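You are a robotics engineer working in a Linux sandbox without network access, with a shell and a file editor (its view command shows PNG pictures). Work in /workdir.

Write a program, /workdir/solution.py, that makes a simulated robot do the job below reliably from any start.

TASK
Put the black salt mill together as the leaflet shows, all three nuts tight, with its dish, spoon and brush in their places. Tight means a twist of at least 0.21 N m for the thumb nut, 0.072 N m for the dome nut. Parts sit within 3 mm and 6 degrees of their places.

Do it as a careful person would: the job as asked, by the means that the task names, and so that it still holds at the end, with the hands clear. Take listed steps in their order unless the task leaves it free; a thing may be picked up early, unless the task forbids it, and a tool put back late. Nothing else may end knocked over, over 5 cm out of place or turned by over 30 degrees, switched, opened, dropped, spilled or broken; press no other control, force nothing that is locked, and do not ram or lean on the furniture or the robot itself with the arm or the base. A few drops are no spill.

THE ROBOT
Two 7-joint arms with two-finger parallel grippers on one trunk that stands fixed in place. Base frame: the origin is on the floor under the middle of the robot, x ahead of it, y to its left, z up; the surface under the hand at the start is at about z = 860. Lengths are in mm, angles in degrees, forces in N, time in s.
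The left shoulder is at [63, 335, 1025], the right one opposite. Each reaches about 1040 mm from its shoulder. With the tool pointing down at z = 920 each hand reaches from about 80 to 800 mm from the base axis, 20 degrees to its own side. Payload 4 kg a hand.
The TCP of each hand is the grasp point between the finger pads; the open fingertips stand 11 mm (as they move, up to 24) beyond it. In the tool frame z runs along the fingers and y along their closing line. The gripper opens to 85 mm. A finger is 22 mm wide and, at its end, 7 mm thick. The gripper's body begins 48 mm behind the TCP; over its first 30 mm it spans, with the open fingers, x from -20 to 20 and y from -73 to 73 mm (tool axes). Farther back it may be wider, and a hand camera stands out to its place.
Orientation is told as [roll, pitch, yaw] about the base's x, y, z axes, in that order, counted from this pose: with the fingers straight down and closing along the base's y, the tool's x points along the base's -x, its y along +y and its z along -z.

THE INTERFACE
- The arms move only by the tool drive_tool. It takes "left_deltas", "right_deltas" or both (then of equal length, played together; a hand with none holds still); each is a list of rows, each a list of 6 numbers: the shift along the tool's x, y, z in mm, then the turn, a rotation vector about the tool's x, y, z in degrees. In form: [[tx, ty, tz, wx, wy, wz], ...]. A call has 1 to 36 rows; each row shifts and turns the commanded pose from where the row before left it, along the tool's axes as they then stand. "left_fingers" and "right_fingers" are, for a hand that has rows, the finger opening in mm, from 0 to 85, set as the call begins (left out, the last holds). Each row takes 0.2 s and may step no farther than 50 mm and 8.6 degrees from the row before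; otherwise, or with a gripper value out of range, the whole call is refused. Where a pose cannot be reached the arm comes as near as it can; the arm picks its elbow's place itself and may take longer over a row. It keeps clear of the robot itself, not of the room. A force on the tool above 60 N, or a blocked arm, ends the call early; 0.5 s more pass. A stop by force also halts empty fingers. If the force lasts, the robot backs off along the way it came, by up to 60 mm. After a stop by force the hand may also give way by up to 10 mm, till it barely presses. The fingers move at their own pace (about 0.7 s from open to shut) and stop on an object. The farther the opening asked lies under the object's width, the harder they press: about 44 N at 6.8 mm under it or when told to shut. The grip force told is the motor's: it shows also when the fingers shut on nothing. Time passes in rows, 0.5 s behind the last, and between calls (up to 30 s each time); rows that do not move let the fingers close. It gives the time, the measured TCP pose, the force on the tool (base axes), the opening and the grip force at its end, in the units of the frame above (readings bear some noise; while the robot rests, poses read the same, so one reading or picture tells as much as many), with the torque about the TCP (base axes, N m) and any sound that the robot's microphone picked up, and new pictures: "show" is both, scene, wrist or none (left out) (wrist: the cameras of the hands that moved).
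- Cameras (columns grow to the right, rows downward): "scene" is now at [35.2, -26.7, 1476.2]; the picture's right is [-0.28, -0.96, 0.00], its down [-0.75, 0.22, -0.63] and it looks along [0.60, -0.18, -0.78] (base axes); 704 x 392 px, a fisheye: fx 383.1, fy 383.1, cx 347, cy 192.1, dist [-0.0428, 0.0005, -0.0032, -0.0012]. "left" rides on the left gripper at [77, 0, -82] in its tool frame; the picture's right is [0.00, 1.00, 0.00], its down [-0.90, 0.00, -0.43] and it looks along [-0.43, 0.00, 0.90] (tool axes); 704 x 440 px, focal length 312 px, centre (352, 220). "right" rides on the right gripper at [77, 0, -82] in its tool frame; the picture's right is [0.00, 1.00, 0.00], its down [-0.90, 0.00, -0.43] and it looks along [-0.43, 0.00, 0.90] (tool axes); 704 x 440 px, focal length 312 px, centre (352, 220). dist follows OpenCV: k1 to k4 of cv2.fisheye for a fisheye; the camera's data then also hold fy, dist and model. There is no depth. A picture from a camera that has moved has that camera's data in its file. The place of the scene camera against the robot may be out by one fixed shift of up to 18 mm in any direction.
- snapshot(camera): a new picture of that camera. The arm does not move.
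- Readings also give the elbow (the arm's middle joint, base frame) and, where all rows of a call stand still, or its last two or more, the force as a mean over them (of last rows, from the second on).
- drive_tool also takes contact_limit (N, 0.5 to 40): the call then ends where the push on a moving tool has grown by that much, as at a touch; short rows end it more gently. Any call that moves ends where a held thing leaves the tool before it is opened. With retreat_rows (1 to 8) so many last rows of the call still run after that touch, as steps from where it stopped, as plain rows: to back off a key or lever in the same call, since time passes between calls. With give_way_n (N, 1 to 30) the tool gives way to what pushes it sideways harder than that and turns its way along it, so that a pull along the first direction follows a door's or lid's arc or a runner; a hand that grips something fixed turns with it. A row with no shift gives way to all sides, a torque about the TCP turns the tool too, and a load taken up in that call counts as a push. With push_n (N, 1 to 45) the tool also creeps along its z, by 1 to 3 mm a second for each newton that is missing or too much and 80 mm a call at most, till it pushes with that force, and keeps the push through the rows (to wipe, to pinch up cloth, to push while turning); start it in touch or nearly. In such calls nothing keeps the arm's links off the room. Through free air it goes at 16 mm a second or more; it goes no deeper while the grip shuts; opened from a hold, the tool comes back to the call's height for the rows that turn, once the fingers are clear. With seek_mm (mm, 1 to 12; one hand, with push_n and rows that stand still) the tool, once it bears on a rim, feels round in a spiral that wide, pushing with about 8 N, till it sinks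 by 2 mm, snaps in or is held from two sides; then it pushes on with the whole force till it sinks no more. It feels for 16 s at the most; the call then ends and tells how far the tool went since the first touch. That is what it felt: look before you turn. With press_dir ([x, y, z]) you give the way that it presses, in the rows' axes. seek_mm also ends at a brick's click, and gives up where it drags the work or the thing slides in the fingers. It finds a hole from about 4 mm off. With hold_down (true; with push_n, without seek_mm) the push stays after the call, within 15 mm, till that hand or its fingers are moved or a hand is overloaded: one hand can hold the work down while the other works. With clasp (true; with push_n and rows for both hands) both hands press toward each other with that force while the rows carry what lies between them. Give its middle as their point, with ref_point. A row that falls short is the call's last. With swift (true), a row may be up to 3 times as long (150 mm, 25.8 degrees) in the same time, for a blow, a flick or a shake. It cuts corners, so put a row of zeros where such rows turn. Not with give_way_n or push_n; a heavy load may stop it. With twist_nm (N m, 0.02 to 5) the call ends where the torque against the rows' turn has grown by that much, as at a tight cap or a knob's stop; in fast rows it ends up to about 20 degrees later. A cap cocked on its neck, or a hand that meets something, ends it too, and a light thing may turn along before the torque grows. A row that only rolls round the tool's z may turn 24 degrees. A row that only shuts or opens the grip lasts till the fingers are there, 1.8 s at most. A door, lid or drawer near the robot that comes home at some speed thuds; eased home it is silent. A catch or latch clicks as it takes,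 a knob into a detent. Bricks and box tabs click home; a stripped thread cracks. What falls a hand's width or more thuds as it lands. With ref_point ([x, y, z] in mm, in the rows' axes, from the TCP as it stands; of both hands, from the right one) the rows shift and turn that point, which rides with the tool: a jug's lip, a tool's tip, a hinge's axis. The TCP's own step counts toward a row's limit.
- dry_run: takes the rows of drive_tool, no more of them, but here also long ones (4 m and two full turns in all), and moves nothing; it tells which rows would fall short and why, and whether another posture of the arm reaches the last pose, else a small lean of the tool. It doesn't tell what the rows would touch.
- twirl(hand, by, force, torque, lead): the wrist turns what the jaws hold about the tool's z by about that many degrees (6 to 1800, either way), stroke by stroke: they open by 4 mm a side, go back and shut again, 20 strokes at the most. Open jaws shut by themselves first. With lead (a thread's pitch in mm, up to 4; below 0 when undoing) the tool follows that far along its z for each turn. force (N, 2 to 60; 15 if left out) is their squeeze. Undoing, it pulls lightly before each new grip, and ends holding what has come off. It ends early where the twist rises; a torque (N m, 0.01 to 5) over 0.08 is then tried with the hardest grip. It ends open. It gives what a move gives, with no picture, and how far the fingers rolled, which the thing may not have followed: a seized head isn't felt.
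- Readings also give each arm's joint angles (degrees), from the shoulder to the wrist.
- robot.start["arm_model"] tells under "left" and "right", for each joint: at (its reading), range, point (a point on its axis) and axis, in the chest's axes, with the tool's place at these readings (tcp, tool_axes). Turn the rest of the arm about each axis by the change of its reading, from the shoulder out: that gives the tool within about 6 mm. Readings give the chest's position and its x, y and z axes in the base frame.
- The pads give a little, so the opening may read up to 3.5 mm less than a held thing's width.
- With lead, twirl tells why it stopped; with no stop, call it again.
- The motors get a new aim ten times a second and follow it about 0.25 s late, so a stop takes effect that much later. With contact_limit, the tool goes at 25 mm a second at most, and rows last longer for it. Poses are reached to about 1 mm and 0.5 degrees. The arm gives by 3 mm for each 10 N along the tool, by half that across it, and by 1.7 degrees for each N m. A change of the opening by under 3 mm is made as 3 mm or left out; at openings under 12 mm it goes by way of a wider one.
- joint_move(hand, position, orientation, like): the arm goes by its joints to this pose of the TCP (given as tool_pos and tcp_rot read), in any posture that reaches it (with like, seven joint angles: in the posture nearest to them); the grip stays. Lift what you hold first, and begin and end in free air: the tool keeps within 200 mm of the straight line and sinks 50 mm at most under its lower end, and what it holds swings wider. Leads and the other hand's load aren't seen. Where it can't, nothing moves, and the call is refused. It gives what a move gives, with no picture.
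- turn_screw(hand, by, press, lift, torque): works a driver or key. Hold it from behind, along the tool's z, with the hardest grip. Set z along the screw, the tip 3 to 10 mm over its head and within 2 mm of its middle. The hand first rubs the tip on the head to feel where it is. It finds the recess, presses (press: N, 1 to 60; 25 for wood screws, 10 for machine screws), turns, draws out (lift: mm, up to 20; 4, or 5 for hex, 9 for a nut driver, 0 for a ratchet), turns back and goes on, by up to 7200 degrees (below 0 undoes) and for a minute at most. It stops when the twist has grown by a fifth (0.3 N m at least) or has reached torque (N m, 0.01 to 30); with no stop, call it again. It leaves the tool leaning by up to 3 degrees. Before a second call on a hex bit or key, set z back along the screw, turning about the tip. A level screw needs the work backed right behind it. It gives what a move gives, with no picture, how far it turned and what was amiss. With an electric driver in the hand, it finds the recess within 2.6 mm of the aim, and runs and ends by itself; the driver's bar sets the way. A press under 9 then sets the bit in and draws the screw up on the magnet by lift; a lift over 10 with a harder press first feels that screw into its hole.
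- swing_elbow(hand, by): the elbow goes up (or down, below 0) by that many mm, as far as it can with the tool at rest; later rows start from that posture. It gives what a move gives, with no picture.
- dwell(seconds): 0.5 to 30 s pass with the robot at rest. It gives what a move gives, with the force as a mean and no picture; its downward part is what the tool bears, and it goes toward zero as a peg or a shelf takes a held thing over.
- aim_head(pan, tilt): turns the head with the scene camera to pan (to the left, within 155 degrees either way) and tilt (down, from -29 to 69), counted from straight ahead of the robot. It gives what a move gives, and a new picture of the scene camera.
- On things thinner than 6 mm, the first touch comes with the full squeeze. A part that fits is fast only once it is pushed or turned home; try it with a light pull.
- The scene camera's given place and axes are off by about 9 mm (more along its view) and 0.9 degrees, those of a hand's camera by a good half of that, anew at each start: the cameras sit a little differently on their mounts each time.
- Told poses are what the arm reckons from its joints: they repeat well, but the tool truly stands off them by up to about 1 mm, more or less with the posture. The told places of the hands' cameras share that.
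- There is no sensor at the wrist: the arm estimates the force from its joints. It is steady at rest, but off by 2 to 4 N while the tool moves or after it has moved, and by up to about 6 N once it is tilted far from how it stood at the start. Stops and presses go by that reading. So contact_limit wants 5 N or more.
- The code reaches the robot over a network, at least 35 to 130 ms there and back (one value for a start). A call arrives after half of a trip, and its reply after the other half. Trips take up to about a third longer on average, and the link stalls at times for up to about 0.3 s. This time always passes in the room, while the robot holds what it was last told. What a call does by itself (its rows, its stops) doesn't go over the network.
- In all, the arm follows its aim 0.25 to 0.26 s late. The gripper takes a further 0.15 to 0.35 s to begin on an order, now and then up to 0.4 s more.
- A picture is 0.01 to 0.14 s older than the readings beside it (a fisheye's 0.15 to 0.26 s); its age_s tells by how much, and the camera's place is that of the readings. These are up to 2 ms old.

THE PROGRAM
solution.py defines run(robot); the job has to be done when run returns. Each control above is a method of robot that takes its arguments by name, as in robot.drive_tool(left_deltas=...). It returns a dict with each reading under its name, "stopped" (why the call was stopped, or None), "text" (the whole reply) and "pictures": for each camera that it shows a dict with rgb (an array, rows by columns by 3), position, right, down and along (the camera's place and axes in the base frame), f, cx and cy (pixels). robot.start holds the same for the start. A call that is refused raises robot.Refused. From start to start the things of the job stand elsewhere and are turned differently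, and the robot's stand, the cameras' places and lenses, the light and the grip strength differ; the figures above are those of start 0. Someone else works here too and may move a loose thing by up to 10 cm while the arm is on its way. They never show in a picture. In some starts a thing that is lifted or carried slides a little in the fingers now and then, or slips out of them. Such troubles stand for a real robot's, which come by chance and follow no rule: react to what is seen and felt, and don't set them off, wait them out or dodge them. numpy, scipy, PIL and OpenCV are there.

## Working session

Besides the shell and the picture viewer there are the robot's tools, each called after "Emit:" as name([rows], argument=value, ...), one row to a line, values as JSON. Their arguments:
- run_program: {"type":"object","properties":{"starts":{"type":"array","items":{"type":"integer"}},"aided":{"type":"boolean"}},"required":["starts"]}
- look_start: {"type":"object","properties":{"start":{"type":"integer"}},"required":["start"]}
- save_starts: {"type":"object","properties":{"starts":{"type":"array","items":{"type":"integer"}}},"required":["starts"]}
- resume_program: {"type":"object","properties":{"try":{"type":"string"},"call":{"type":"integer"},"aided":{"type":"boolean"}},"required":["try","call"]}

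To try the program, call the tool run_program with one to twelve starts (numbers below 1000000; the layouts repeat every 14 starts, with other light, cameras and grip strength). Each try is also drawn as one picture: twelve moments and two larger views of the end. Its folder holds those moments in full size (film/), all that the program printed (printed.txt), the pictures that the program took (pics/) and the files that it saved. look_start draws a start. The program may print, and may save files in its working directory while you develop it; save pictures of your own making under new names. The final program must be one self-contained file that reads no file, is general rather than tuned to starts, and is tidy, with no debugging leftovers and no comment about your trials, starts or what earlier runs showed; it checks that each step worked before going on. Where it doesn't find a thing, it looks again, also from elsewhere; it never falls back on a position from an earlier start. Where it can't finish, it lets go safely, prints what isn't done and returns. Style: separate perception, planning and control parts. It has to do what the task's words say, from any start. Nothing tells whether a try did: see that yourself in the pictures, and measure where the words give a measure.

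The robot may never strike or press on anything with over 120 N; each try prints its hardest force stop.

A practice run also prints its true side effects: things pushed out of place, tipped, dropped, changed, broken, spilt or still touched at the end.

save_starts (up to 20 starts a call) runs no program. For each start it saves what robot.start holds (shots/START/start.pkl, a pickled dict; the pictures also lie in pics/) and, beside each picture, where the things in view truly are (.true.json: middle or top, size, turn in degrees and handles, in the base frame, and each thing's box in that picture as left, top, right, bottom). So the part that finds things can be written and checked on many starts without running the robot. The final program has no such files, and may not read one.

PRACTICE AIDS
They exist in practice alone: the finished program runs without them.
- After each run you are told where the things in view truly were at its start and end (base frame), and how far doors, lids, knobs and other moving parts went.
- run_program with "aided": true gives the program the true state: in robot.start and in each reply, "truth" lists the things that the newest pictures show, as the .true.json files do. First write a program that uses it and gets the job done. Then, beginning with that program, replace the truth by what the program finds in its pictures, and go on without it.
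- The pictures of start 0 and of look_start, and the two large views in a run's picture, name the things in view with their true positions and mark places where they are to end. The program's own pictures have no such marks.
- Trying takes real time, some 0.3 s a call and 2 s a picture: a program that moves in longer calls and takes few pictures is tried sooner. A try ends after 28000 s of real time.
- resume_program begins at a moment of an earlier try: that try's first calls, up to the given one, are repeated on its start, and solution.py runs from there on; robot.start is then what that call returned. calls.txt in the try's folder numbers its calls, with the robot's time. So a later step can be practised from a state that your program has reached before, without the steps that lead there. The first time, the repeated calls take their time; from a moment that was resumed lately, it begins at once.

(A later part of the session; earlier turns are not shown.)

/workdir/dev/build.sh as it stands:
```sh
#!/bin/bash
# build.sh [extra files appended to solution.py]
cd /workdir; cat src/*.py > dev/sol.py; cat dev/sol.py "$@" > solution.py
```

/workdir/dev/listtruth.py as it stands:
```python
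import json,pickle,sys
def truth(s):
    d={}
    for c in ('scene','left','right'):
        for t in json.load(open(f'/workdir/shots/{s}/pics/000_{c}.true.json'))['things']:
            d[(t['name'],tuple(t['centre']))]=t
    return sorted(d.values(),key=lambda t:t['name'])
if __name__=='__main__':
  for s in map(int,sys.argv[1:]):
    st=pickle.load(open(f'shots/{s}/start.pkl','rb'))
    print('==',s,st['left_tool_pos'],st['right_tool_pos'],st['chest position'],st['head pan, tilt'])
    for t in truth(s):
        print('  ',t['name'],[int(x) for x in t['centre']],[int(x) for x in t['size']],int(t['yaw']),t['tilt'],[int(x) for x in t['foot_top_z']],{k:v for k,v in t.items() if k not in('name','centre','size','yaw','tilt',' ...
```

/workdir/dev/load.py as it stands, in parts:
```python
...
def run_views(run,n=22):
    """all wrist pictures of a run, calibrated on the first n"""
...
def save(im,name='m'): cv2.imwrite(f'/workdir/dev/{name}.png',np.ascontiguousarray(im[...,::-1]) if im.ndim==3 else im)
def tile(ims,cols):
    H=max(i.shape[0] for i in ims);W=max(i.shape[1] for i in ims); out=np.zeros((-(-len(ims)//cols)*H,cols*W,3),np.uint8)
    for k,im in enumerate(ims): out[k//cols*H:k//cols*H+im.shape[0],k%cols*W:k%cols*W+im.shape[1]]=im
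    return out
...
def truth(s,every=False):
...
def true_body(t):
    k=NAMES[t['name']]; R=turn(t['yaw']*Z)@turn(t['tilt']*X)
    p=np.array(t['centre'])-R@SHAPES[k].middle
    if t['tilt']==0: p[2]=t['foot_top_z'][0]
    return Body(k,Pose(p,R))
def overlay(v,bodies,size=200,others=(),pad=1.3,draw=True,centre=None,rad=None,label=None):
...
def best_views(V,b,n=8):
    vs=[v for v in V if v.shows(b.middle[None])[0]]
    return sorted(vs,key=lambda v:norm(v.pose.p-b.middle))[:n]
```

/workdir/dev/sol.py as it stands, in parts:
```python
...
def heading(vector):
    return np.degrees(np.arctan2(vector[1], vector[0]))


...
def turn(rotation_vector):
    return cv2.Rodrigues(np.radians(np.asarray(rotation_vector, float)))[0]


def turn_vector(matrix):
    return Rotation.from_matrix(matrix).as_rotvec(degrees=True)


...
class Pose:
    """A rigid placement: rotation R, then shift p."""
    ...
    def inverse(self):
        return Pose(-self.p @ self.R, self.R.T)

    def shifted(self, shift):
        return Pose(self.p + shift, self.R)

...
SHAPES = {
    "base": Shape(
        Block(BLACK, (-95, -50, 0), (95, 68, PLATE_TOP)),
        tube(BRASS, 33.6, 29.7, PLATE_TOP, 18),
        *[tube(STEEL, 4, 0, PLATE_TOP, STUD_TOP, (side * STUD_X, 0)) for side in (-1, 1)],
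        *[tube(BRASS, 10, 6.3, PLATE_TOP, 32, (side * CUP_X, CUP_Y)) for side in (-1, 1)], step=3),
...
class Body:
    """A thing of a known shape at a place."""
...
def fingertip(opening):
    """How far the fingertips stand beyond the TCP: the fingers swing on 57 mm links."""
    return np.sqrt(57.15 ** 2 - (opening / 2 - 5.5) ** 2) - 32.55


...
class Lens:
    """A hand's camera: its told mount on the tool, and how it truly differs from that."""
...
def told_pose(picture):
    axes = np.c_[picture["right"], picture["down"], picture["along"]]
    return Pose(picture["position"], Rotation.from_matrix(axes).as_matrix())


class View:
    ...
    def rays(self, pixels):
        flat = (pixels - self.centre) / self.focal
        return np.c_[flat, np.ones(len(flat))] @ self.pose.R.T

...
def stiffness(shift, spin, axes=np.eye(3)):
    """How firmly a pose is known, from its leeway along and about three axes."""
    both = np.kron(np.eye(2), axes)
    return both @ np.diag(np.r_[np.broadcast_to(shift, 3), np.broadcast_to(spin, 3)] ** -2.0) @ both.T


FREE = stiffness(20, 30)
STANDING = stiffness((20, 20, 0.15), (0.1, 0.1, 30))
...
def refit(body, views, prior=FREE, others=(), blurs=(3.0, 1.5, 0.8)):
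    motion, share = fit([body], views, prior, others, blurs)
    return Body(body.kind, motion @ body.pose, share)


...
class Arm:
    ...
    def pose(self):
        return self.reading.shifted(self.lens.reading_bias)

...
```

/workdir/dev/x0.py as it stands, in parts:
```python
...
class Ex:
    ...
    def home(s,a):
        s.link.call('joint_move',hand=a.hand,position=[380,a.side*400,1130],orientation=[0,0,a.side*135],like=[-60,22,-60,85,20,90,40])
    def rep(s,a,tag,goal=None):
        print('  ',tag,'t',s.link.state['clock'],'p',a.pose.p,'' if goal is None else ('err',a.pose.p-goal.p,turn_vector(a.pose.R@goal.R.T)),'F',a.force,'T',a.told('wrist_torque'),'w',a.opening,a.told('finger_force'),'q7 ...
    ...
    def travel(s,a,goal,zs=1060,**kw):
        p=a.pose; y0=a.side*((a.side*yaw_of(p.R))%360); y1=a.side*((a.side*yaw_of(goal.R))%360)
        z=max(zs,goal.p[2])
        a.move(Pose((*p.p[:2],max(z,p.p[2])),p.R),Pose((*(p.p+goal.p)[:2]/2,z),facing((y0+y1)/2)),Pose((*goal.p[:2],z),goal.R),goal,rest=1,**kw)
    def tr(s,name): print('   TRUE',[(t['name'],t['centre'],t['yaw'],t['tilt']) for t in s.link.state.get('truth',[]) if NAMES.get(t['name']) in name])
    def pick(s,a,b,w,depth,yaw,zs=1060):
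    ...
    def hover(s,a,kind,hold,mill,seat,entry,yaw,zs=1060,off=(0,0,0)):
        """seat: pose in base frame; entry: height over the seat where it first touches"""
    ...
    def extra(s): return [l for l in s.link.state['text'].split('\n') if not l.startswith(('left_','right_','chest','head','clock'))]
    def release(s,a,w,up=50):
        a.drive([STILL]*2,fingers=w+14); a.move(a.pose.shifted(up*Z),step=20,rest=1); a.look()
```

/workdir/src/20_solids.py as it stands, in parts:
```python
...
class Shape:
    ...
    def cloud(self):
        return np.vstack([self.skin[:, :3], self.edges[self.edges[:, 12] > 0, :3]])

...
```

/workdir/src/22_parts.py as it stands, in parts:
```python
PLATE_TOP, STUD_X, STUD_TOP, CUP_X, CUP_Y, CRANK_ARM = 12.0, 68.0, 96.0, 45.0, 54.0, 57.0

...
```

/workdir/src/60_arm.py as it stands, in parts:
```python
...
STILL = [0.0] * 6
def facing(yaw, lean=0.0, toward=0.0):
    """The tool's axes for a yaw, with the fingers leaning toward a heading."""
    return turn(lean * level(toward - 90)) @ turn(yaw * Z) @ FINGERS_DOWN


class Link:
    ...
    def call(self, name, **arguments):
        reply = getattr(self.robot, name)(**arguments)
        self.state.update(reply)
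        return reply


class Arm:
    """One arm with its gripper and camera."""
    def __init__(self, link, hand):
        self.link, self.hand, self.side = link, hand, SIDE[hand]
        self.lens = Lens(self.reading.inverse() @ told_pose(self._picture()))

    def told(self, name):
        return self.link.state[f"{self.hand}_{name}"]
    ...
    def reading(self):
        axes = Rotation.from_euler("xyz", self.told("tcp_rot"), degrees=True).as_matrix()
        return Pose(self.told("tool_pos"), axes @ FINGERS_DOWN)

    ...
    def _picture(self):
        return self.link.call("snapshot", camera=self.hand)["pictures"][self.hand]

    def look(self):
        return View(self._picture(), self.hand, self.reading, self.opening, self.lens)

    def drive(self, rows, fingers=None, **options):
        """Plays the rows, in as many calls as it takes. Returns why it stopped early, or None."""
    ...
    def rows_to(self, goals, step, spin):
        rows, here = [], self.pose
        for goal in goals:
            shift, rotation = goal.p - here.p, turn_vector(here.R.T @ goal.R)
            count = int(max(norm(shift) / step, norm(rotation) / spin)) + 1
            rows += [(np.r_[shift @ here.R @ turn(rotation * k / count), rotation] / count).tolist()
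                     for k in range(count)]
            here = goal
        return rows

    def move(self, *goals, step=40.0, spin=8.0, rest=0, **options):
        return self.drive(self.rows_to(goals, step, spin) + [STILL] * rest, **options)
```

```bash
cd /workdir && ls runs runs/008_start4 && ls runs/008_start4/pics | tail -30 && tail -60 runs/008_start4/log.txt && tail -5 runs/008_start4/calls.txt | cut -c1-300; python dev/listtruth.py 4
```

```text
runs:
003_start1
004_start15
005_start13
006_start0
006_start1
006_start10
006_start11
006_start12
006_start2
006_start3
006_start5
006_start6
006_start7
006_start8
006_start9
007_start9
008_start4

runs/008_start4:
calls.txt
film
film.png
log.txt
pics
printed.txt
solution.py
215_left.json
215_left.png
218_left.json
218_left.png
220_left.json
220_left.png
223_left.json
223_left.png
225_left.json
225_left.png
232_left.json
232_left.png
234_left.json
234_left.png
239_left.json
239_left.png
242_left.json
242_left.png
245_left.json
245_left.png
248_left.json
248_left.png
251_left.json
251_left.png
254_left.json
254_left.png
256_left.json
256_left.png
259_left.json
259_left.png
   settle t 217.1 p [523.83  91.46 980.74] ('err', array([-0.45,  0.22, -0.16]), array([-0.3 ,  0.01,  0.07])) F [ 0.7  0.6 -1.1] T [-0.09, 0.28, 0.03] w 54.0 33.0 q7 -119.2 None
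   settle t 218.3 p [524.83  90.86 980.94] ('err', array([ 0.55, -0.38,  0.04]), array([0.2 , 0.09, 0.07])) F [ 0.3  0.5 -0.4] T [-0.19, 0.07, -0.03] w 54.0 32.7 q7 -119.5 None
   settle t 219.5 p [524.73  90.86 980.94] ('err', array([ 0.45, -0.38,  0.04]), array([0.2 , 0.09, 0.07])) F [ 0.3  0.5 -0.4] T [-0.19, 0.07, -0.02] w 54.0 33.3 q7 -119.5 None
   down t 222.7 p [524.33  90.66 947.94] ('err', array([ 0.05, -0.58,  2.04]), array([-0.2 ,  0.01, -0.23])) F [0.4 0.8 4.2] T [-0.07, 0.19, -0.07] w 54.0 33.2 q7 -119.3 None
   seek t 239.5 p [524.33  89.86 946.94] ('err', array([ 0.05, -1.38,  1.04]), array([ 0.49, -0.32, -0.43])) F [5.3 8.3 6.4] T [-0.16, 0.04, 0.26] w 54.0 32.9 q7 -119.1 None
["left joints allow a turn about the tool's z of: [340.0, -100.0]", 'the left tool went since the first touch: [-0.1, -1.0, -1.1]']
   TRUE [('mill base', [534.0, 91.0, 908.0], -92.0, 0), ('wooden bridge', [524.0, 90.0, 932.0], -92.0, 0)]
thumb nut pre [582.65 365.28 877.88] 0.56
   gripped t 253.4 p [582.43 365.86 906.24] ('err', array([-0.22,  0.58,  0.44]), array([0.21, 0.09, 0.  ])) F [ 0.4  0.1 -0.8] T [-0.09, -0.02, -0.13] w 28.8 31.4 q7 -52.8 None
   in hand [-0.56  0.1  28.26] 0.6
   mill moved [-0.05 -1.3  -0.03] [ 0.41 -0.15  0.21] 0.59
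   in hand [-0.67  0.19 28.4 ] 0.62 free [-0.91  0.15 28.92] [-0.02  0.   -1.  ] 0.67
   mill moved [0.31 0.3  0.03] [ 0.18 -0.07 -0.01] 0.6
   in hand [-0.7   0.16 28.5 ] 0.66 free [-0.86  0.15 28.84] [-0.02  0.   -1.  ] 0.69
   settle t 263.0 p [526.73 158.26 986.94] ('err', array([-0.28,  0.37, -0.59]), array([-0.54,  0.45,  0.  ])) F [ 0.8  0.1 -1.1] T [-0.1, 0.15, -0.1] w 28.8 31.5 q7 -75.9 None
   settle t 264.2 p [527.03 157.66 987.74] ('err', array([ 0.02, -0.23,  0.21]), array([ 0.08, -0.06,  0.  ])) F [ 0.5  0.8 -1.6] T [-0.22, 0.08, 0.05] w 28.8 30.9 q7 -76.5 None
   settle t 265.4 p [527.03 157.66 987.74] ('err', array([ 0.02, -0.23,  0.21]), array([ 0.08, -0.06,  0.  ])) F [ 0.5  0.7 -1.6] T [-0.22, 0.09, 0.04] w 28.8 31.3 q7 -76.5 None
   settle t 266.6 p [526.93 158.76 987.94] ('err', array([-0.08,  0.87,  0.41]), array([ 0.08, -0.06,  0.  ])) F [ 0.6  0.4 -1.4] T [-0.14, 0.09, 0.05] w 28.8 31.4 q7 -76.4 None
   down t 269.8 p [527.23 159.06 973.34] ('err', array([0.22, 1.17, 8.81]), array([0.14, 0.01, 0.  ])) F [-0.5  1.  -0.4] T [-0.09, 0.0, -0.03] w 28.8 31.4 q7 -76.5 stopped in row 13 (left hand): the force on the tool changed by as much as was asked; the commanded pose now lies on the row's line, as far along as the tool got
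   TRUE [('thumb nut', [527.0, 159.0, 952.0], -85.0, 0), ('thumb nut', [492.0, 450.0, 885.0], 174.0, 0)]
   twirl t 292.9 p [527.33 159.76 972.44] ('err', array([0.32, 1.87, 7.91]), array([  -0.18,   -0.46, -179.8 ])) F [ 0.6  1.1 -0.2] T [-0.15, 0.12, 0.12] w 44.4 0.1 q7 89.2 None
['fingers rolled: 360.0', 'strokes: 3']
   TRUE [('mill base', [534.0, 90.0, 908.0], -92.0, 0), ('thumb nut', [527.0, 159.0, 951.0], -85.0, 0), ('thumb nut', [492.0, 450.0, 885.0], 174.0, 0)]
   twirl t 355.2 p [527.13 159.06 971.14] ('err', array([0.12, 1.17, 6.61]), array([-0.39,  0.64, 89.9 ])) F [-0.4 -0.5 -0.3] T [0.05, -0.04, 0.07] w 44.4 0.1 q7 173.3 None
['fingers rolled: 810.0', 'strokes: 6']
   TRUE [('mill base', [534.0, 90.0, 908.0], -92.0, 0), ('thumb nut', [527.0, 159.0, 948.0], -175.0, 0), ('thumb nut', [492.0, 450.0, 885.0], 174.0, 0)]
   twirl t 416.0 p [526.83 159.46 968.74] ('err', array([-0.18,  1.57,  4.21]), array([-0.29,  0.76, 89.7 ])) F [ 0.1  1.6 -1.2] T [-0.12, 0.12, -0.05] w 44.4 0.1 q7 174.3 None
['fingers rolled: 720.0', 'strokes: 5']
   TRUE [('mill base', [534.0, 90.0, 908.0], -92.0, 0), ('thumb nut', [527.0, 159.0, 946.0], -175.0, 0), ('thumb nut', [492.0, 450.0, 885.0], 174.0, 0)]
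   twirl t 456.2 p [526.93 159.46 968.24] ('err', array([-0.08,  1.57,  3.71]), array([  -0.87,   -1.06, -134.8 ])) F [-1.3  0.5 -1.3] T [-0.13, -0.2, 0.06] w 44.4 0.1 q7 56.3 the twist at the wrist rose to the torque asked for
['fingers rolled: 270.0', 'strokes: 4', 'stopped: the twist at the wrist rose to the torque asked for']
   TRUE [('mill base', [534.0, 90.0, 908.0], -92.0, 0), ('thumb nut', [527.0, 159.0, 945.0], -100.0, 0), ('thumb nut', [492.0, 450.0, 885.0], 174.0, 0)]
   twirl t 468.1 p [527.13 160.06 968.24] ('err', array([0.12, 2.17, 3.71]), array([  -0.94,   -1.18, -137.4 ])) F [-0.5  0.4 -0.5] T [-0.05, -0.06, -0.03] w 44.4 0.1 q7 58.7 the twist at the wrist rose to the torque asked for
['fingers rolled: 2.0', 'strokes: 2', 'stopped: the twist at the wrist rose to the torque asked for']
   TRUE [('mill base', [534.0, 91.0, 908.0], -92.0, 0), ('thumb nut', [527.0, 159.0, 945.0], -101.0, 0), ('thumb nut', [492.0, 450.0, 885.0], 174.0, 0)]
thumb nut pre [490.97 450.48 877.89] 0.64
   gripped t 483.4 p [490.93 450.76 906.04] ('err', array([-0.04,  0.28,  0.24]), array([-0.01,  0.14, -0.1 ])) F [-0.1 -0.7 -0.5] T [0.15, -0.09, -0.05] w 30.0 31.9 q7 -29.1 None
   in hand [-0.56  0.08 28.28] 0.64
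   mill moved [0.47 1.51 0.82] [-0.   -0.29 -0.42] 0.57
   in hand [-0.7   0.17 28.43] 0.61 free [-0.96  0.05 29.  ] [-0.03  0.01 -1.  ] 0.66
   mill moved [-0.08  0.12  0.17] [ 0.08  0.   -0.05] 0.58
   in hand [-0.75  0.15 28.55] 0.63 free [-1.    0.05 29.04] [-0.03  0.01 -1.  ] 0.66
   settle t 494.3 p [521.73  23.56 987.64] ('err', array([ 0.14, -0.01, -0.05]), array([0.26, 0.31, 0.  ])) F [-0.3  0.2 -1.6] T [-0.04, -0.07, -0.13] w 30.0 32.4 q7 -82.7 None
   down t 497.2 p [521.93  23.26 973.24] ('err', array([ 0.34, -0.31,  8.55]), array([ 0.37, -0.18,  0.  ])) F [ 1.1 -0.7  0.1] T [0.03, 0.15, -0.02] w 30.0 32.2 q7 -82.9 stopped in row 11 (left hand): the force on the tool changed by as much as was asked; the commanded pose now lies on the row's line, as far along as the tool got
   TRUE [('thumb nut', [527.0, 159.0, 945.0], -102.0, 0), ('thumb nut', [522.0, 23.0, 952.0], 175.0, 0)]
   twirl t 520.6 p [521.33  22.96 972.04] ('err', array([-0.26, -0.61,  7.35]), array([ -0.76,  -0.18, 179.9 ])) F [ 0.1  1.3 -1.1] T [-0.3, 0.03, -0.02] w 44.8 0.1 q7 81.0 None
['fingers rolled: 360.0', 'strokes: 3']
   TRUE [('mill base', [534.0, 90.0, 908.0], -92.0, 0), ('thumb nut', [527.0, 159.0, 945.0], -102.0, 0), ('thumb nut', [522.0, 23.0, 951.0], 176.0, 0)]
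   twirl t 583.9 p [521.63  23.66 970.64] ('err', array([0.04, 0.09, 5.95]), array([-0.17,  0.76, 89.5 ])) F [ 0.4  0.1 -1.3] T [0.0, 0.09, 0.07] w 44.4 0.0 q7 164.6 None
['fingers rolled: 810.0', 'strokes: 6']
   TRUE [('mill base', [534.0, 90.0, 908.0], -92.0, 0), ('thumb nut', [527.0, 159.0, 945.0], -101.0, 0), ('thumb nut', [522.0, 23.0, 948.0], 92.0, 0)]
   twirl t 644.7 p [521.63  23.66 968.84] ('err', array([0.04, 0.09, 4.15]), array([ 0.16,  0.79, 89.5 ])) F [ 0.5  0.6 -1.1] T [-0.08, 0.08, 0.08] w 44.4 0.0 q7 165.0 None
['fingers rolled: 720.0', 'strokes: 5']
   TRUE [('mill base', [534.0, 90.0, 908.0], -92.0, 0), ('thumb nut', [527.0, 159.0, 945.0], -101.0, 0), ('thumb nut', [522.0, 23.0, 946.0], 94.0, 0)]
   twirl t 709.8 p [522.13  23.76 968.34] ('err', array([0.54, 0.19, 3.65]), array([  -1.38,   -0.12, -148.4 ])) F [ 0.1 -0.2 -1.9] T [-0.05, -0.04, -0.06] w 44.4 0.1 q7 56.2 None
['fingers rolled: 407.0', 'strokes: 7']
   TRUE [('mill base', [534.0, 90.0, 908.0], -92.0, 0), ('thumb nut', [527.0, 159.0, 945.0], -101.0, 0), ('thumb nut', [522.0, 23.0, 945.0], 156.0, 0)]
   twirl t 722.5 p [522.13  23.46 968.34] ('err', array([ 0.54, -0.11,  3.65]), array([  -1.17,    0.13, -153.9 ])) F [-1.4  1.  -1. ] T [-0.28, -0.15, 0.09] w 43.6 0.0 q7 60.9 the twist at the wrist rose to the torque asked for
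['fingers rolled: 1.0', 'strokes: 2', 'stopped: the twist at the wrist rose to the torque asked for']
   TRUE [('mill base', [534.0, 90.0, 908.0], -92.0, 0), ('thumb nut', [527.0, 159.0, 945.0], -101.0, 0), ('thumb nut', [522.0, 23.0, 945.0], 156.0, 0)]
214 722.5 s twirl
215 722.5 s snapshot
216 723.6 s drive_tool
217 725.0 s drive_tool
218 725.1 s snapshot
== 4 [358.3, 287.9, 1212.2] [445.0, -116.2, 1134.3] [0.0, -0.0, 1024.7] [8.9, 51.0]
   burr brush [600, 413, 913] [18, 18, 99] -83 0 [864, 963] 
   burr ring [757, -169, 888] [42, 41, 20] -32 0 [878, 898] 
   burr shaft [720, -296, 913] [29, 29, 95] -91 0 [866, 961] 
   glass hopper [677, -127, 901] [50, 49, 46] -133 0 [878, 924] 
   hopper cover [562, -313, 886] [54, 53, 17] -116 0 [878, 895] 
   iron crank [458, -278, 884] [73, 18, 28] 55 22 [860, 908] 
   mill base [534, 90, 908] [190, 118, 96] -92 0 [860, 956] 
   salt spoon [593, 477, 917] [25, 12, 106] -83 0 [864, 970] 
   small glass dish [544, 277, 895] [58, 58, 35] -166 0 [878, 913] 
   spacer ring [608, -210, 883] [20, 19, 10] 57 0 [878, 888] 
   thumb nut [583, 365, 885] [30, 30, 14] -85 0 [878, 892] 
   thumb nut [492, 450, 885] [30, 30, 14] 174 0 [878, 892] 
   wooden bridge [680, 402, 884] [170, 54, 12] -83 0 [878, 890] 
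   wooden grip [491, -139, 894] [24, 24, 33] 66 0 [878, 911] 
   wooden pillar [545, 464, 904] [23, 22, 52] 33 0 [878, 930] 
   wooden pillar [454, 331, 904] [23, 22, 52] 81 0 [878, 930] 
```

View /workdir/start0/pics/000_scene.png

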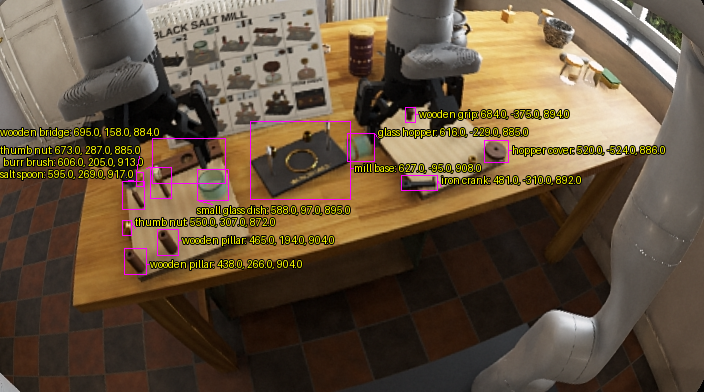

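```bash
cd /workdir && head -40 runs/008_start4/log.txt | cut -c1-230; sed -i 's/^PLATE_TOP, STUD_X, STUD_TOP, CUP_X, CUP_Y, CRANK_ARM = 12.0/PLATE_TOP, STUD_X, STUD_TOP, CUP_X, CUP_Y, CRANK_ARM = 14.0/' src/22_parts.py; dev/build.sh; cd dev; cat > t5.py <<'E'
from load import *
V,m,l,e=run_views('008_start4')
print(len(V),e)
save(tile([v.rgb[::-1,::-1] for v in [V[14],V[15],V[16],V[20],V[21],V[-1]]],2))
E
python t5.py
```

```text
cal 0.2538162425848515
   arrive t 82.2 p [ 500.13  249.66 1049.74] ('err', array([ 0.13, -0.34, -0.26]), array([0. , 0.2, 0. ])) F [ 0.4  1.3 -0.5] T [-0.33, 0.18, -0.03] w 85.2 0.1 q7 -20.4 None
   still t 83.0 p [ 500.03  249.76 1049.24] ('err', array([ 0.03, -0.24, -0.76]), array([-0.1,  0.2,  0. ])) F [ 0.5  1.6 -0.5] T [-0.33, 0.19, -0.01] w 85.2 0.1 q7 -20.3 None
   still t 83.8 p [ 500.03  249.86 1049.34] ('err', array([ 0.03, -0.14, -0.66]), array([-0.1,  0.2,  0. ])) F [ 0.5  1.6 -0.5] T [-0.33, 0.18, 0.0] w 85.2 0.2 q7 -20.3 None
   still t 84.6 p [ 500.03  249.76 1049.34] ('err', array([ 0.03, -0.24, -0.66]), array([-0.1,  0.2,  0. ])) F [ 0.5  1.6 -0.5] T [-0.33, 0.18, 0.0] w 85.2 0.1 q7 -20.3 None
   again t 85.4 p [ 500.13  249.56 1050.84] ('err', array([ 0.13, -0.44,  0.84]), array([-0.1, -0.3, -0. ])) F [ 0.3  1.3 -0.7] T [-0.28, 0.09, 0.0] w 85.2 0.0 q7 -20.4 None
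   again t 86.2 p [ 499.53  251.06 1050.14] ('err', array([-0.47,  1.06,  0.14]), array([ 0.4,  0.4, -0. ])) F [ 0.3  1.  -0.6] T [-0.12, 0.06, 0.02] w 85.2 0.0 q7 -20.5 None
   again t 87.0 p [ 500.93  249.16 1049.74] ('err', array([ 0.93, -0.84, -0.26]), array([-0. , -0.2,  0. ])) F [ 0.7  0.3 -1.1] T [-0.14, 0.07, -0.05] w 85.2 0.1 q7 -20.5 None
   nudge t 87.8 p [ 500.83  249.46 1049.94] ('err', array([ 0.83, -0.54, -0.06]), array([ 0. , -0.2,  0. ])) F [ 0.9  0.2 -0.9] T [-0.13, 0.07, -0.05] w 85.2 0.2 q7 -20.4 None
   nudge t 88.6 p [ 500.83  249.46 1049.94] ('err', array([ 0.83, -0.54, -0.06]), array([ 0. , -0.2,  0. ])) F [ 0.9  0.3 -1. ] T [-0.12, 0.07, -0.06] w 85.2 0.1 q7 -20.4 None
   nudge t 89.4 p [ 500.83  249.46 1049.94] ('err', array([ 0.83, -0.54, -0.06]), array([ 0. , -0.2,  0. ])) F [ 0.9  0.3 -1. ] T [-0.14, 0.08, -0.05] w 85.2 0.1 q7 -20.4 None
   nudge t 90.2 p [ 501.63  249.56 1050.04] ('err', array([ 1.63, -0.44,  0.04]), array([ 0. , -0.2,  0. ])) F [ 0.6 -0.1 -0.9] T [-0.12, 0.11, -0.11] w 85.2 0.0 q7 -20.4 None
dish pre [543.03 276.48 877.56] 0.48
   gripped t 99.9 p [543.03 276.46 919.04] ('err', array([ 0.  , -0.02,  0.5 ]), array([0.06, 0.13, 0.3 ])) F [ 0.9  0.5 -0.2] T [-0.21, 0.2, -0.01] w 57.6 31.3 q7 -38.4 None
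   in hand [-0.46  0.19 41.78] 0.39
   mill moved [-0.69  0.63 -0.37] [-0.2   0.25 -0.1 ] 0.62
   in hand [-0.65  0.19 41.92] 0.42 free [-0.85  0.17 42.11] [ 0.01  0.   -1.  ] 0.43
   mill moved [-0.25  0.03 -0.03] [ 0.    0.08 -0.02] 0.59
   in hand [-0.74  0.22 41.99] 0.44 free [-0.79  0.23 42.03] [ 0.01  0.   -1.  ] 0.45
   settle t 110.5 p [524.53  91.96 922.44] ('err', array([-0.23,  0.48, -0.15]), array([-0.16,  0.15,  0.1 ])) F [-0.1 -0.4 -1.5] T [0.0, -0.07, 0.03] w 57.6 31.1 q7 -59.4 None
   settle t 111.7 p [524.73  90.86 922.94] ('err', array([-0.03, -0.62,  0.35]), array([-0.16,  0.15,  0.1 ])) F [-0.6  0.  -2.4] T [-0.07, 0.02, 0.01] w 57.6 31.7 q7 -59.5 None
   settle t 112.9 p [525.63  91.06 922.44] ('err', array([ 0.87, -0.42, -0.15]), array([ 0.35, -0.09, -0.3 ])) F [ 0.2  1.7 -2.1] T [-0.38, 0.12, -0.16] w 57.6 31.6 q7 -59.5 None
   settle t 114.1 p [524.53  91.96 922.24] ('err', array([-0.23,  0.48, -0.35]), array([-0.15, -0.16,  0.2 ])) F [ 0.6  0.9 -1.7] T [-0.27, 0.06, -0.07] w 57.6 31.3 q7 -59.6 None
   down t 115.5 p [524.53  91.66 914.84] ('err', array([-0.23,  0.18,  1.25]), array([ 0.03, -0.09,  0.2 ])) F [-0.4  1.1  5.1] T [0.03, 0.2, -0.01] w 57.6 31.3 q7 -59.9 None
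   TRUE [('mill base', [534.0, 90.0, 908.0], -92.0, 0), ('small glass dish', [525.0, 92.0, 892.0], -166.0, 0)]
pillar pre [544.06 463.79 877.94] 0.61
   gripped t 130.0 p [543.73 463.96 939.74] ('err', array([-0.33,  0.17,  0.41]), array([0. , 0. , 0.1])) F [0.5 0.8 0.6] T [-0.27, 0.12, -0.04] w 22.8 37.7 q7 -13.9 None
   in hand [ 0.43  0.17 62.  ] 0.41
   mill moved [-0.06 -0.88  0.02] [ 0.08 -0.1  -0.05] 0.68
   in hand [-0.08  0.27 62.04] 0.42 free [-0.11  0.32 61.63] [ 0.02 -0.01 -1.  ] 0.42
   mill moved [-0.12  0.38  0.09] [ 0.07 -0.05 -0.02] 0.66
   in hand [-0.19  0.32 62.05] 0.4 free [-0.06  0.33 61.54] [ 0.02 -0.01 -1.  ] 0.41
   settle t 139.8 p [ 526.33  158.56 1021.04] ('err', array([-0.26, -0.24,  0.35]), array([0.09, 0.03, 0.1 ])) F [ 1.8  0.5 -0.8] T [-0.06, 0.23, 0.01] w 22.8 37.1 q7 -49.9 None
   settle t 141.0 p [ 527.53  158.66 1020.94] ('err', array([ 0.94, -0.14,  0.25]), array([0.09, 0.03, 0.1 ])) F [ 1.8 -0.1 -0.9] T [0.05, 0.23, -0.04] w 22.8 37.8 q7 -49.8 None
   settle t 142.2 p [ 526.53  158.36 1021.04] ('err', array([-0.06, -0.44,  0.35]), array([0.09, 0.03, 0.1 ])) F [ 1.3  0.  -1.1] T [-0.05, 0.24, -0.06] w 22.8 37.9 q7 -49.9 None
   settle t 143.4 p [ 526.33  159.76 1019.94] ('err', array([-0.26,  0.96, -0.75]), array([-0.41, -0.04, -0.4 ])) F [ 1.2 -0.2 -1.3] T [-0.1, 0.23, -0.03] w 22.8 37.1 q7 -49.0 None
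   down t 150.0 p [526.73 159.06 935.94] ('err', array([0.14, 0.26, 2.25]), array([0. , 0. , 0.2])) F [-0.3 -0.2  3.9] T [-0.18, 0.11, 0.06] w 22.8 37.9 q7 -52.2 None
   seek t 159.8 p [525.33 159.56 935.04] ('err', array([-1.26,  0.76,  1.35]), array([-0.45, -0.8 , -0.  ])) F [ 2.8  1.1 -0.9] T [-0.22, 0.39, -0.15] w 22.0 35.3 q7 -51.6 stopped in row 3 (left hand): it sank and bears again, or 
["left joints allow a turn about the tool's z of: [270.0, -180.0]", 'the left tool went since the first touch: [-1.4, 0.5, -0.8]', 'stopped in row 3 (left hand): it sank and bears again, or is held from two sides; the commanded po
   TRUE [('mill base', [534.0, 90.0, 908.0], -92.0, 0), ('wooden pillar', [527.0, 159.0, 900.0], 20.0, 0), ('wooden pillar', [454.0, 331.0, 904.0], 81.0, 0)]
66 0.26820398822798186
```

View /workdir/dev/m.png

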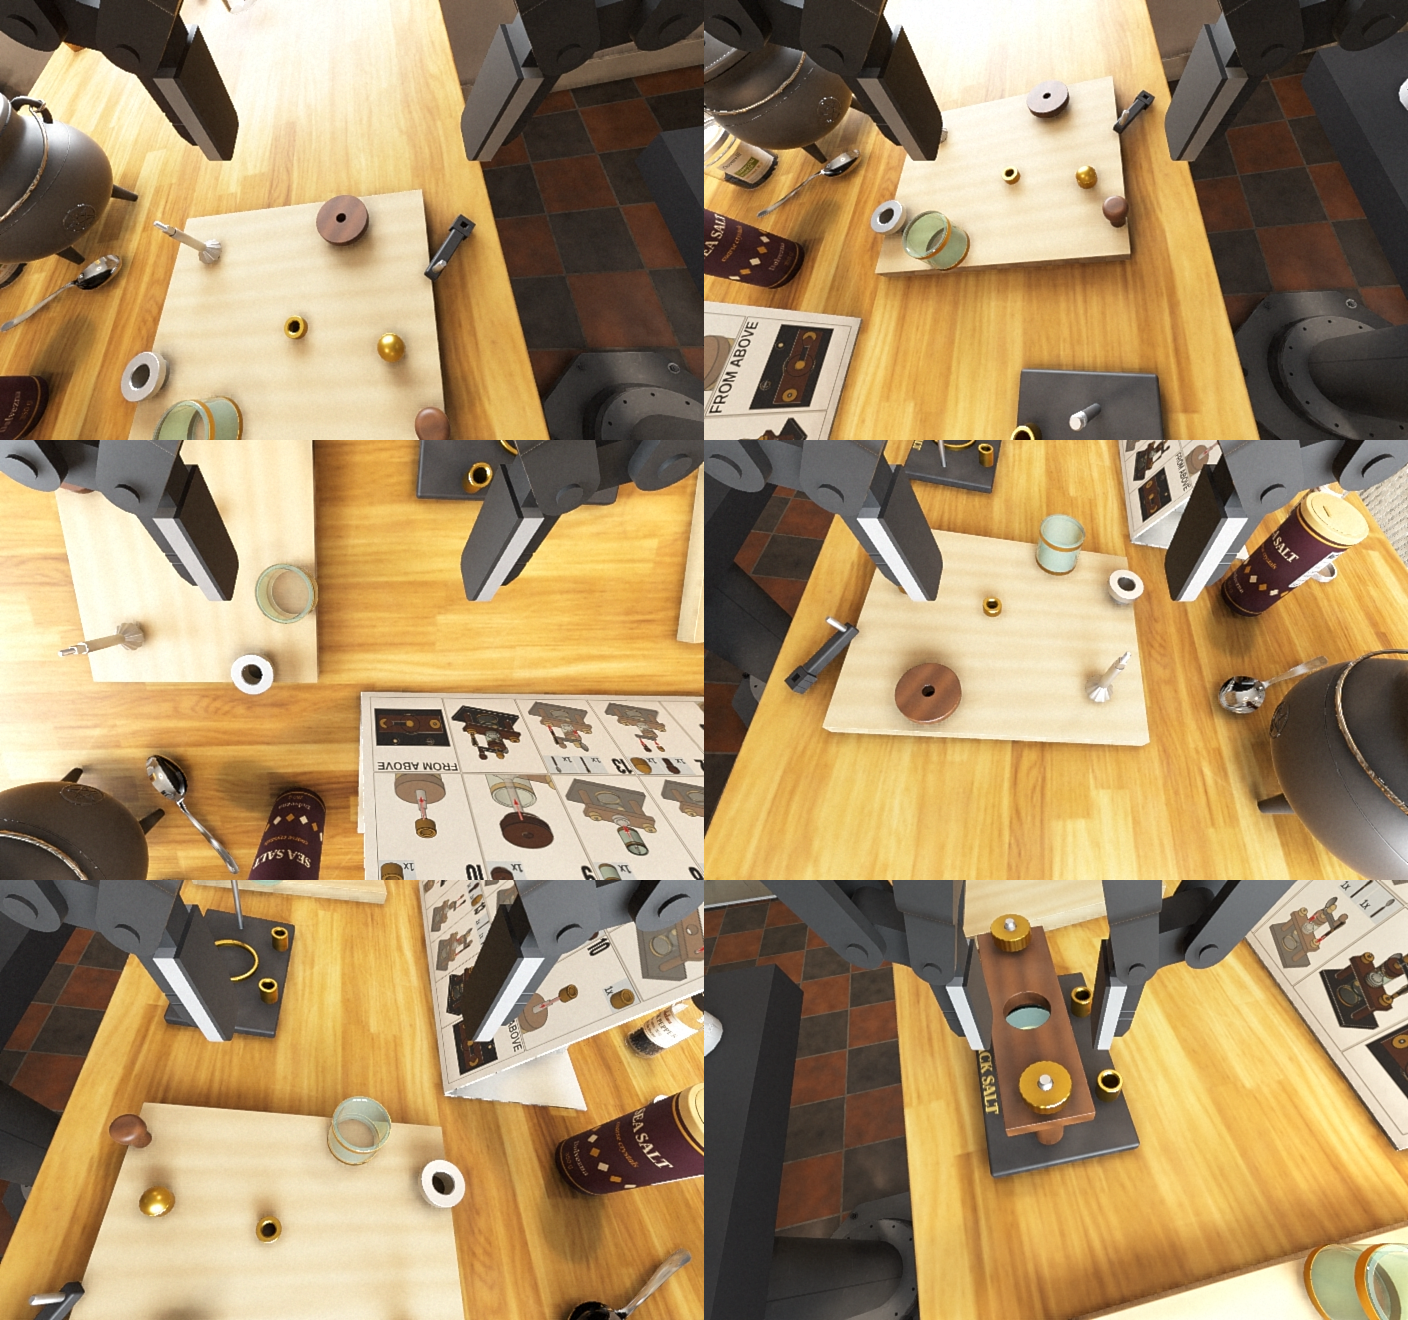

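```bash
cd /workdir/dev; cat > t5.py <<'E'
from load import *
V,m,l,e=run_views('008_start4')
def hit(v,px,z):
    r=v.rays(np.array([[703-px[0],439-px[1]]],float))[0]; return v.pose.p+r*(z-v.pose.p[2])/r[2]
p=hit(V[14],(391,346),890); p[2]=878
d=Body('dome nut',Pose(p)); d=refit(d,best_views(V[:22],d),STANDING); print(d.pose.p,d.score)
R=turn(55*Z)@turn(-22*Y); c=Body('crank',Pose(np.array([458,-278,884])-R@SHAPES['crank'].middle,R))
for k in range(2): c=refit(c,best_views(V[:22],c),FREE,blurs=(5,3,1.5,.8))
print(c.pose.p,c.pose.R,c.score,c.cloud[:,2].min())
T=[true_body(t) for t in truth(4)]
out={}
for b in T:
    if b.kind!='crank':
        f=refit(b,best_views(V[:22],b),STANDING); print(b.kind,b.pose.p,f.pose.p,heading(f.pose.x),round(f.score,2)); out[b.kind]=(f.pose.p,f.pose.R)
out['crank']=(c.pose.p,c.pose.R); out['dome nut']=(d.pose.p,d.pose.R)
pickle.dump(out,open('cache/parts_s4.pkl','wb'))
s=Body('shaft',Pose(*out['shaft']))
save(tile([overlay(v,[b],230) for b in (d,c,s) for v in best_views(V[:22],b,6)],6))
E
python t5.py
```

```text
[ 518.41 -191.11  877.95] 0.6398842675349927
[ 447.83 -299.5   864.39] [[ 0.55 -0.71 -0.43]
 [ 0.79  0.61  0.  ]
 [ 0.26 -0.34  0.9 ]] 0.46748987126834746 859.141200085115
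base [525.01  91.31 860.  ] [523.78  90.63 860.  ] -92.15123041725393 0.54
dish [544. 277. 878.] [542.79 276.75 877.6 ] -156.80061871325478 0.49
pillar [545. 464. 878.] [543.53 463.56 877.82] 25.2662577331453 0.77
pillar [454. 331. 878.] [453.03 331.33 877.78] 79.33108707593341 0.73
bridge [680. 402. 878.] [678.95 402.03 877.47] -83.03282945745114 0.68
burr ring [ 757. -169.  878.] [ 756.06 -169.24  877.14] -14.024334142557864 0.61
shaft [ 720. -296.  866.] [ 719.25 -295.39  865.95] -90.45290963966858 0.39
hopper [ 678. -127.  878.] [ 676.87 -127.34  876.57] -133.99365144423192 0.47
cover [ 562. -312.  878.] [ 560.98 -312.28  877.61] -116.93022632697546 0.67
spacer [ 608. -210.  878.] [ 606.56 -209.91  877.79] 56.89049103896766 0.66
grip [ 491. -139.  878.] [ 490.01 -139.01  878.  ] 79.22287807493207 0.58
spoon [592.   476.98 864.  ] [591.55 477.08 863.92] -82.95453780184828 0.54
brush [600.   412.99 864.  ] [599.12 411.94 863.94] -52.22114345155387 0.38
thumb nut [583. 365. 878.] [582.31 364.74 877.79] -92.7805332063981 0.64
thumb nut [492. 451. 878.] [490.64 450.38 877.83] 172.01827353423695 0.69
```

View /workdir/dev/m.png

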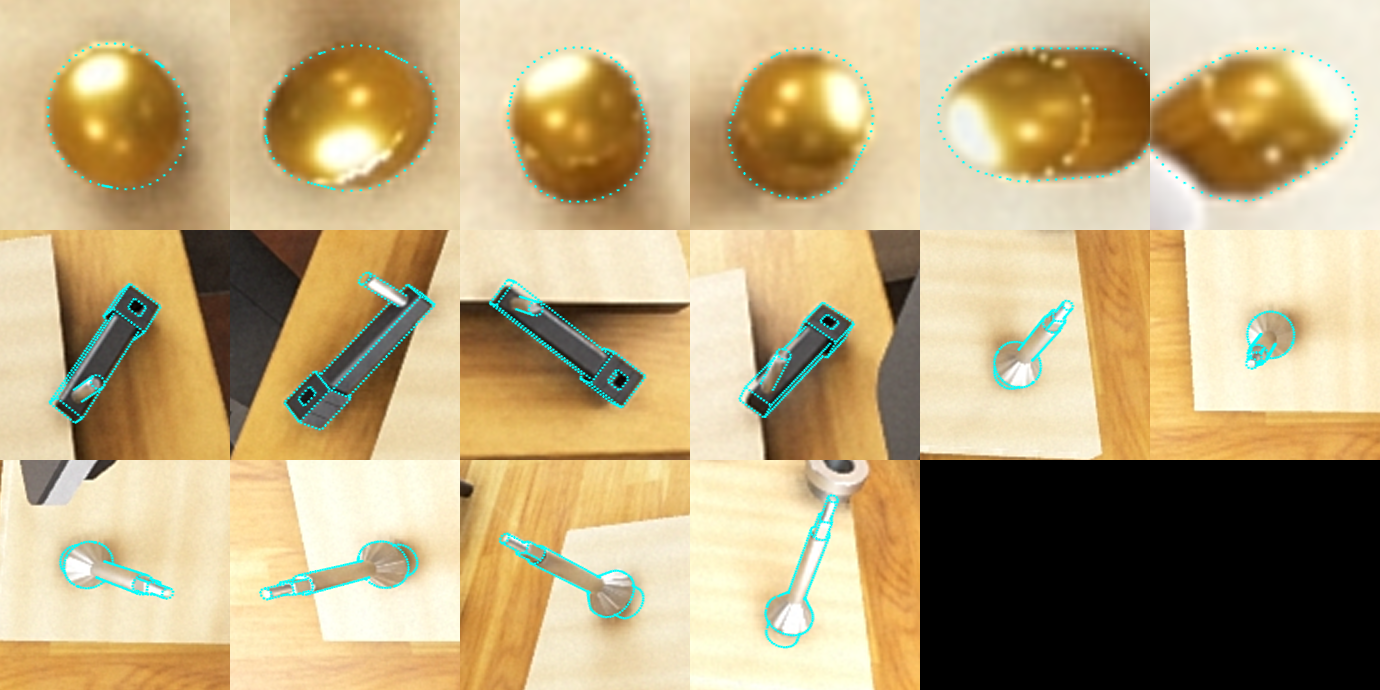

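```bash
cd /workdir && python - <<'E'
s=open('src/60_arm.py').read()
s=s.replace('''        self.lens = Lens(self.reading.inverse() @ told_pose(self._picture()))
''','''        self.lens = Lens(self.reading.inverse() @ told_pose(self._picture()))
        self.aim = self.pose
''')
s=s.replace('''        rows, here = [], self.pose
''','''        rows, here = [], self.aim
''')
s=s.replace('''        return self.drive(self.rows_to(goals, step, spin) + [STILL] * rest, **options)
''','''        stopped = self.drive(self.rows_to(goals, step, spin) + [STILL] * rest, **options)
        self.aim = self.pose if stopped else goals[-1]
        return stopped
''')
open('src/60_arm.py','w').write(s)
E
cat > dev/x2.py <<'E'
def run(robot):
    e=Ex(robot,'s4'); L=e.A['left']; R=e.A['right']
    e.settle=lambda a,g,**k:(a.move(g,step=15,rest=1),e.rep(a,'at',g))
    P={k:Body(k,Pose(*v)) for k,v in pickle.load(open('/workdir/dev/cache/parts_s4.pkl','rb')).items()}
    base=Body('base',Pose((524.5,90.6,860),turn(-92*Z)))
    mill=[base]+[Body(k,base.pose@Pose(p)) for k,p in [('dish',(0,0,14)),('pillar',(-68,0,14)),('pillar',(68,0,14)),('bridge',(0,0,66)),('thumb nut',(-68,0,78)),('thumb nut',(68,0,78))]]
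    e.home(L)
    for a in (L,R): a.aim=a.pose
    def put(a,b,hold,w,seat,entry,yaw,sy=0):
        S=Pose(seat,turn(sy*Z))
        g=e.hover(a,b.kind,hold,mill,S,entry,yaw,zs=1085)
        a.move(g.shifted(-4*Z),step=3,contact_limit=6); e.rep(a,'down',g); a.look(); e.tr([b.kind,'shaft'])
        if a.pose.p[2]>g.p[2]+4:
            a.drive([STILL]*3,push_n=6,seek_mm=2.5); e.rep(a,'seek',g); print(e.extra()); a.aim=a.pose
        else: a.move(Pose((*g.p[:2],a.pose.p[2]),g.R)); e.rep(a,'relax',g)
        e.release(a,w,40); e.rep(a,'up',a.aim); e.tr([b.kind,'base','shaft']); mill.append(Body(b.kind,mill[0].pose@S))
    for k,w,depth,seat,entry,yaw in [('burr ring',42,11,(0,0,66),12,-182),('shaft',10,45,(0,0,71),15,-182),('hopper',50,14,(0,0,78),88,-182),('cover',54,10,(0,0,117),49,-182),('spacer',20,9,(0,0,134),32,-182)]:
        hold=e.pick(R,P[k],w,depth,yaw if k!='shaft' else -180.5,zs=1030)
        R.move(R.aim.shifted(60*Z),R.aim.shifted(np.array([600-R.aim.p[0],0,100])))
        put(R,P[k],hold,w,seat,entry,yaw)
    c=P['crank']; G=Pose((22,0,fingertip(14)+0),facing(180))
    g=c.pose@G; e.travel(R,g.shifted(-50*g.z),fingers=36); v=R.look(); c=refit(c,[v],stiffness(2,4)); print(c.pose.p,c.tilt)
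    g=c.pose@G; R.move(g,step=8,contact_limit=8); R.drive([STILL]*3,fingers=0); e.rep(R,'gripped',g); R.move(R.aim.shifted(40*Z)); v=R.look()
    f=refit(Body('crank',v.tool@G.inverse()),[v],stiffness(3,5)); hold=v.tool.inverse()@f.pose; print('crank in hand',hold.p,turn_vector(hold.R@G.R),f.score)
    put(R,c,hold,14,(0,0,144),22,None)
    hold=e.pick(R,P['grip'],24,14,-182); put(R,P['grip'],hold,24,(57,0,152),20,-182)
    pickle.dump([(b.kind,b.pose.p,b.pose.R) for b in mill],open('/workdir/dev/cache/mill2_s4.pkl','wb'))
    b=P['dome nut']; hold=e.pick(R,b,22,18,-182); g=e.hover(R,b.kind,hold,mill,Pose((0,0,154)),12,-272,zs=1085)
    R.move(g.shifted(-2*Z),step=1.5,contact_limit=6); e.rep(R,'down',g); R.look(); e.tr([b.kind,'crank','shaft'])
    for k in range(2):
        e.link.call('twirl',hand='right',by=40,force=15,torque=.08,lead=.8); e.rep(R,'twirl',g); print(e.extra()); R.look(); e.tr([b.kind,'crank','shaft','grip'])
E
dev/build.sh dev/x0.py dev/x2.py
```

```text
(no output)
```

Emit:
resume_program(try="008_start4", call=218, aided=true)

```text
start 4: the program ran to its end; ended at 928 s after 137 calls; force stops 0; side effects: none; picture: runs/009_start4/film.png
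truly, at the start (base frame, mm): mill base middle [534.0, 90.0, 908.0], turned -92.0 degrees; small glass dish middle [544.0, 277.0, 895.0], turned -166.0 degrees; wooden pillar middle [545.0, 464.0, 904.0], turned 33.0 degrees; wooden pillar middle [454.0, 331.0, 904.0], turned 81.0 degrees; wooden bridge middle [680.0, 402.0, 884.0], turned -83.0 degrees; burr ring middle [757.0, -169.0, 888.0], turned -32.0 degrees; burr shaft middle [720.0, -296.0, 913.0], turned -91.0 degrees; glass hopper middle [677.0, -127.0, 901.0], turned -133.0 degrees; hopper cover middle [562.0, -313.0, 886.0], turned -116.0 degrees; spacer ring middle [608.0, -210.0, 883.0], turned 57.0 degrees; iron crank middle [458.0, -278.0, 884.0], turned 55.0 degrees; wooden grip middle [491.0, -139.0, 894.0], turned 66.0 degrees; salt spoon middle [593.0, 477.0, 917.0], turned -83.0 degrees; burr brush middle [600.0, 413.0, 913.0], turned -83.0 degrees; thumb nut middle [583.0, 365.0, 885.0], turned -85.0 degrees; thumb nut middle [492.0, 450.0, 885.0], turned 174.0 degrees
truly, at the end (base frame, mm): mill base middle [534.0, 90.0, 908.0], turned -92.0 degrees; small glass dish middle [525.0, 92.0, 892.0], turned -166.0 degrees; wooden pillar middle [527.0, 158.0, 900.0], turned 19.0 degrees; wooden pillar middle [522.0, 22.0, 900.0], turned 91.0 degrees; wooden bridge middle [524.0, 90.0, 932.0], turned -93.0 degrees; burr ring middle [757.0, -169.0, 888.0], turned -32.0 degrees; burr shaft middle [720.0, -296.0, 913.0], turned -91.0 degrees; glass hopper middle [524.0, 91.0, 961.0], turned -133.0 degrees; hopper cover middle [524.0, 92.0, 985.0], turned -116.0 degrees; spacer ring middle [524.0, 96.0, 999.0], turned 59.0 degrees; iron crank middle [514.0, 41.0, 946.0], turned -13.0 degrees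; wooden grip middle [735.0, -44.0, 876.0], turned -156.0 degrees; salt spoon middle [593.0, 477.0, 917.0], turned -83.0 degrees; burr brush middle [600.0, 413.0, 913.0], turned -83.0 degrees; thumb nut middle [527.0, 159.0, 945.0], turned -101.0 degrees; thumb nut middle [522.0, 23.0, 945.0], turned 156.0 degrees
```

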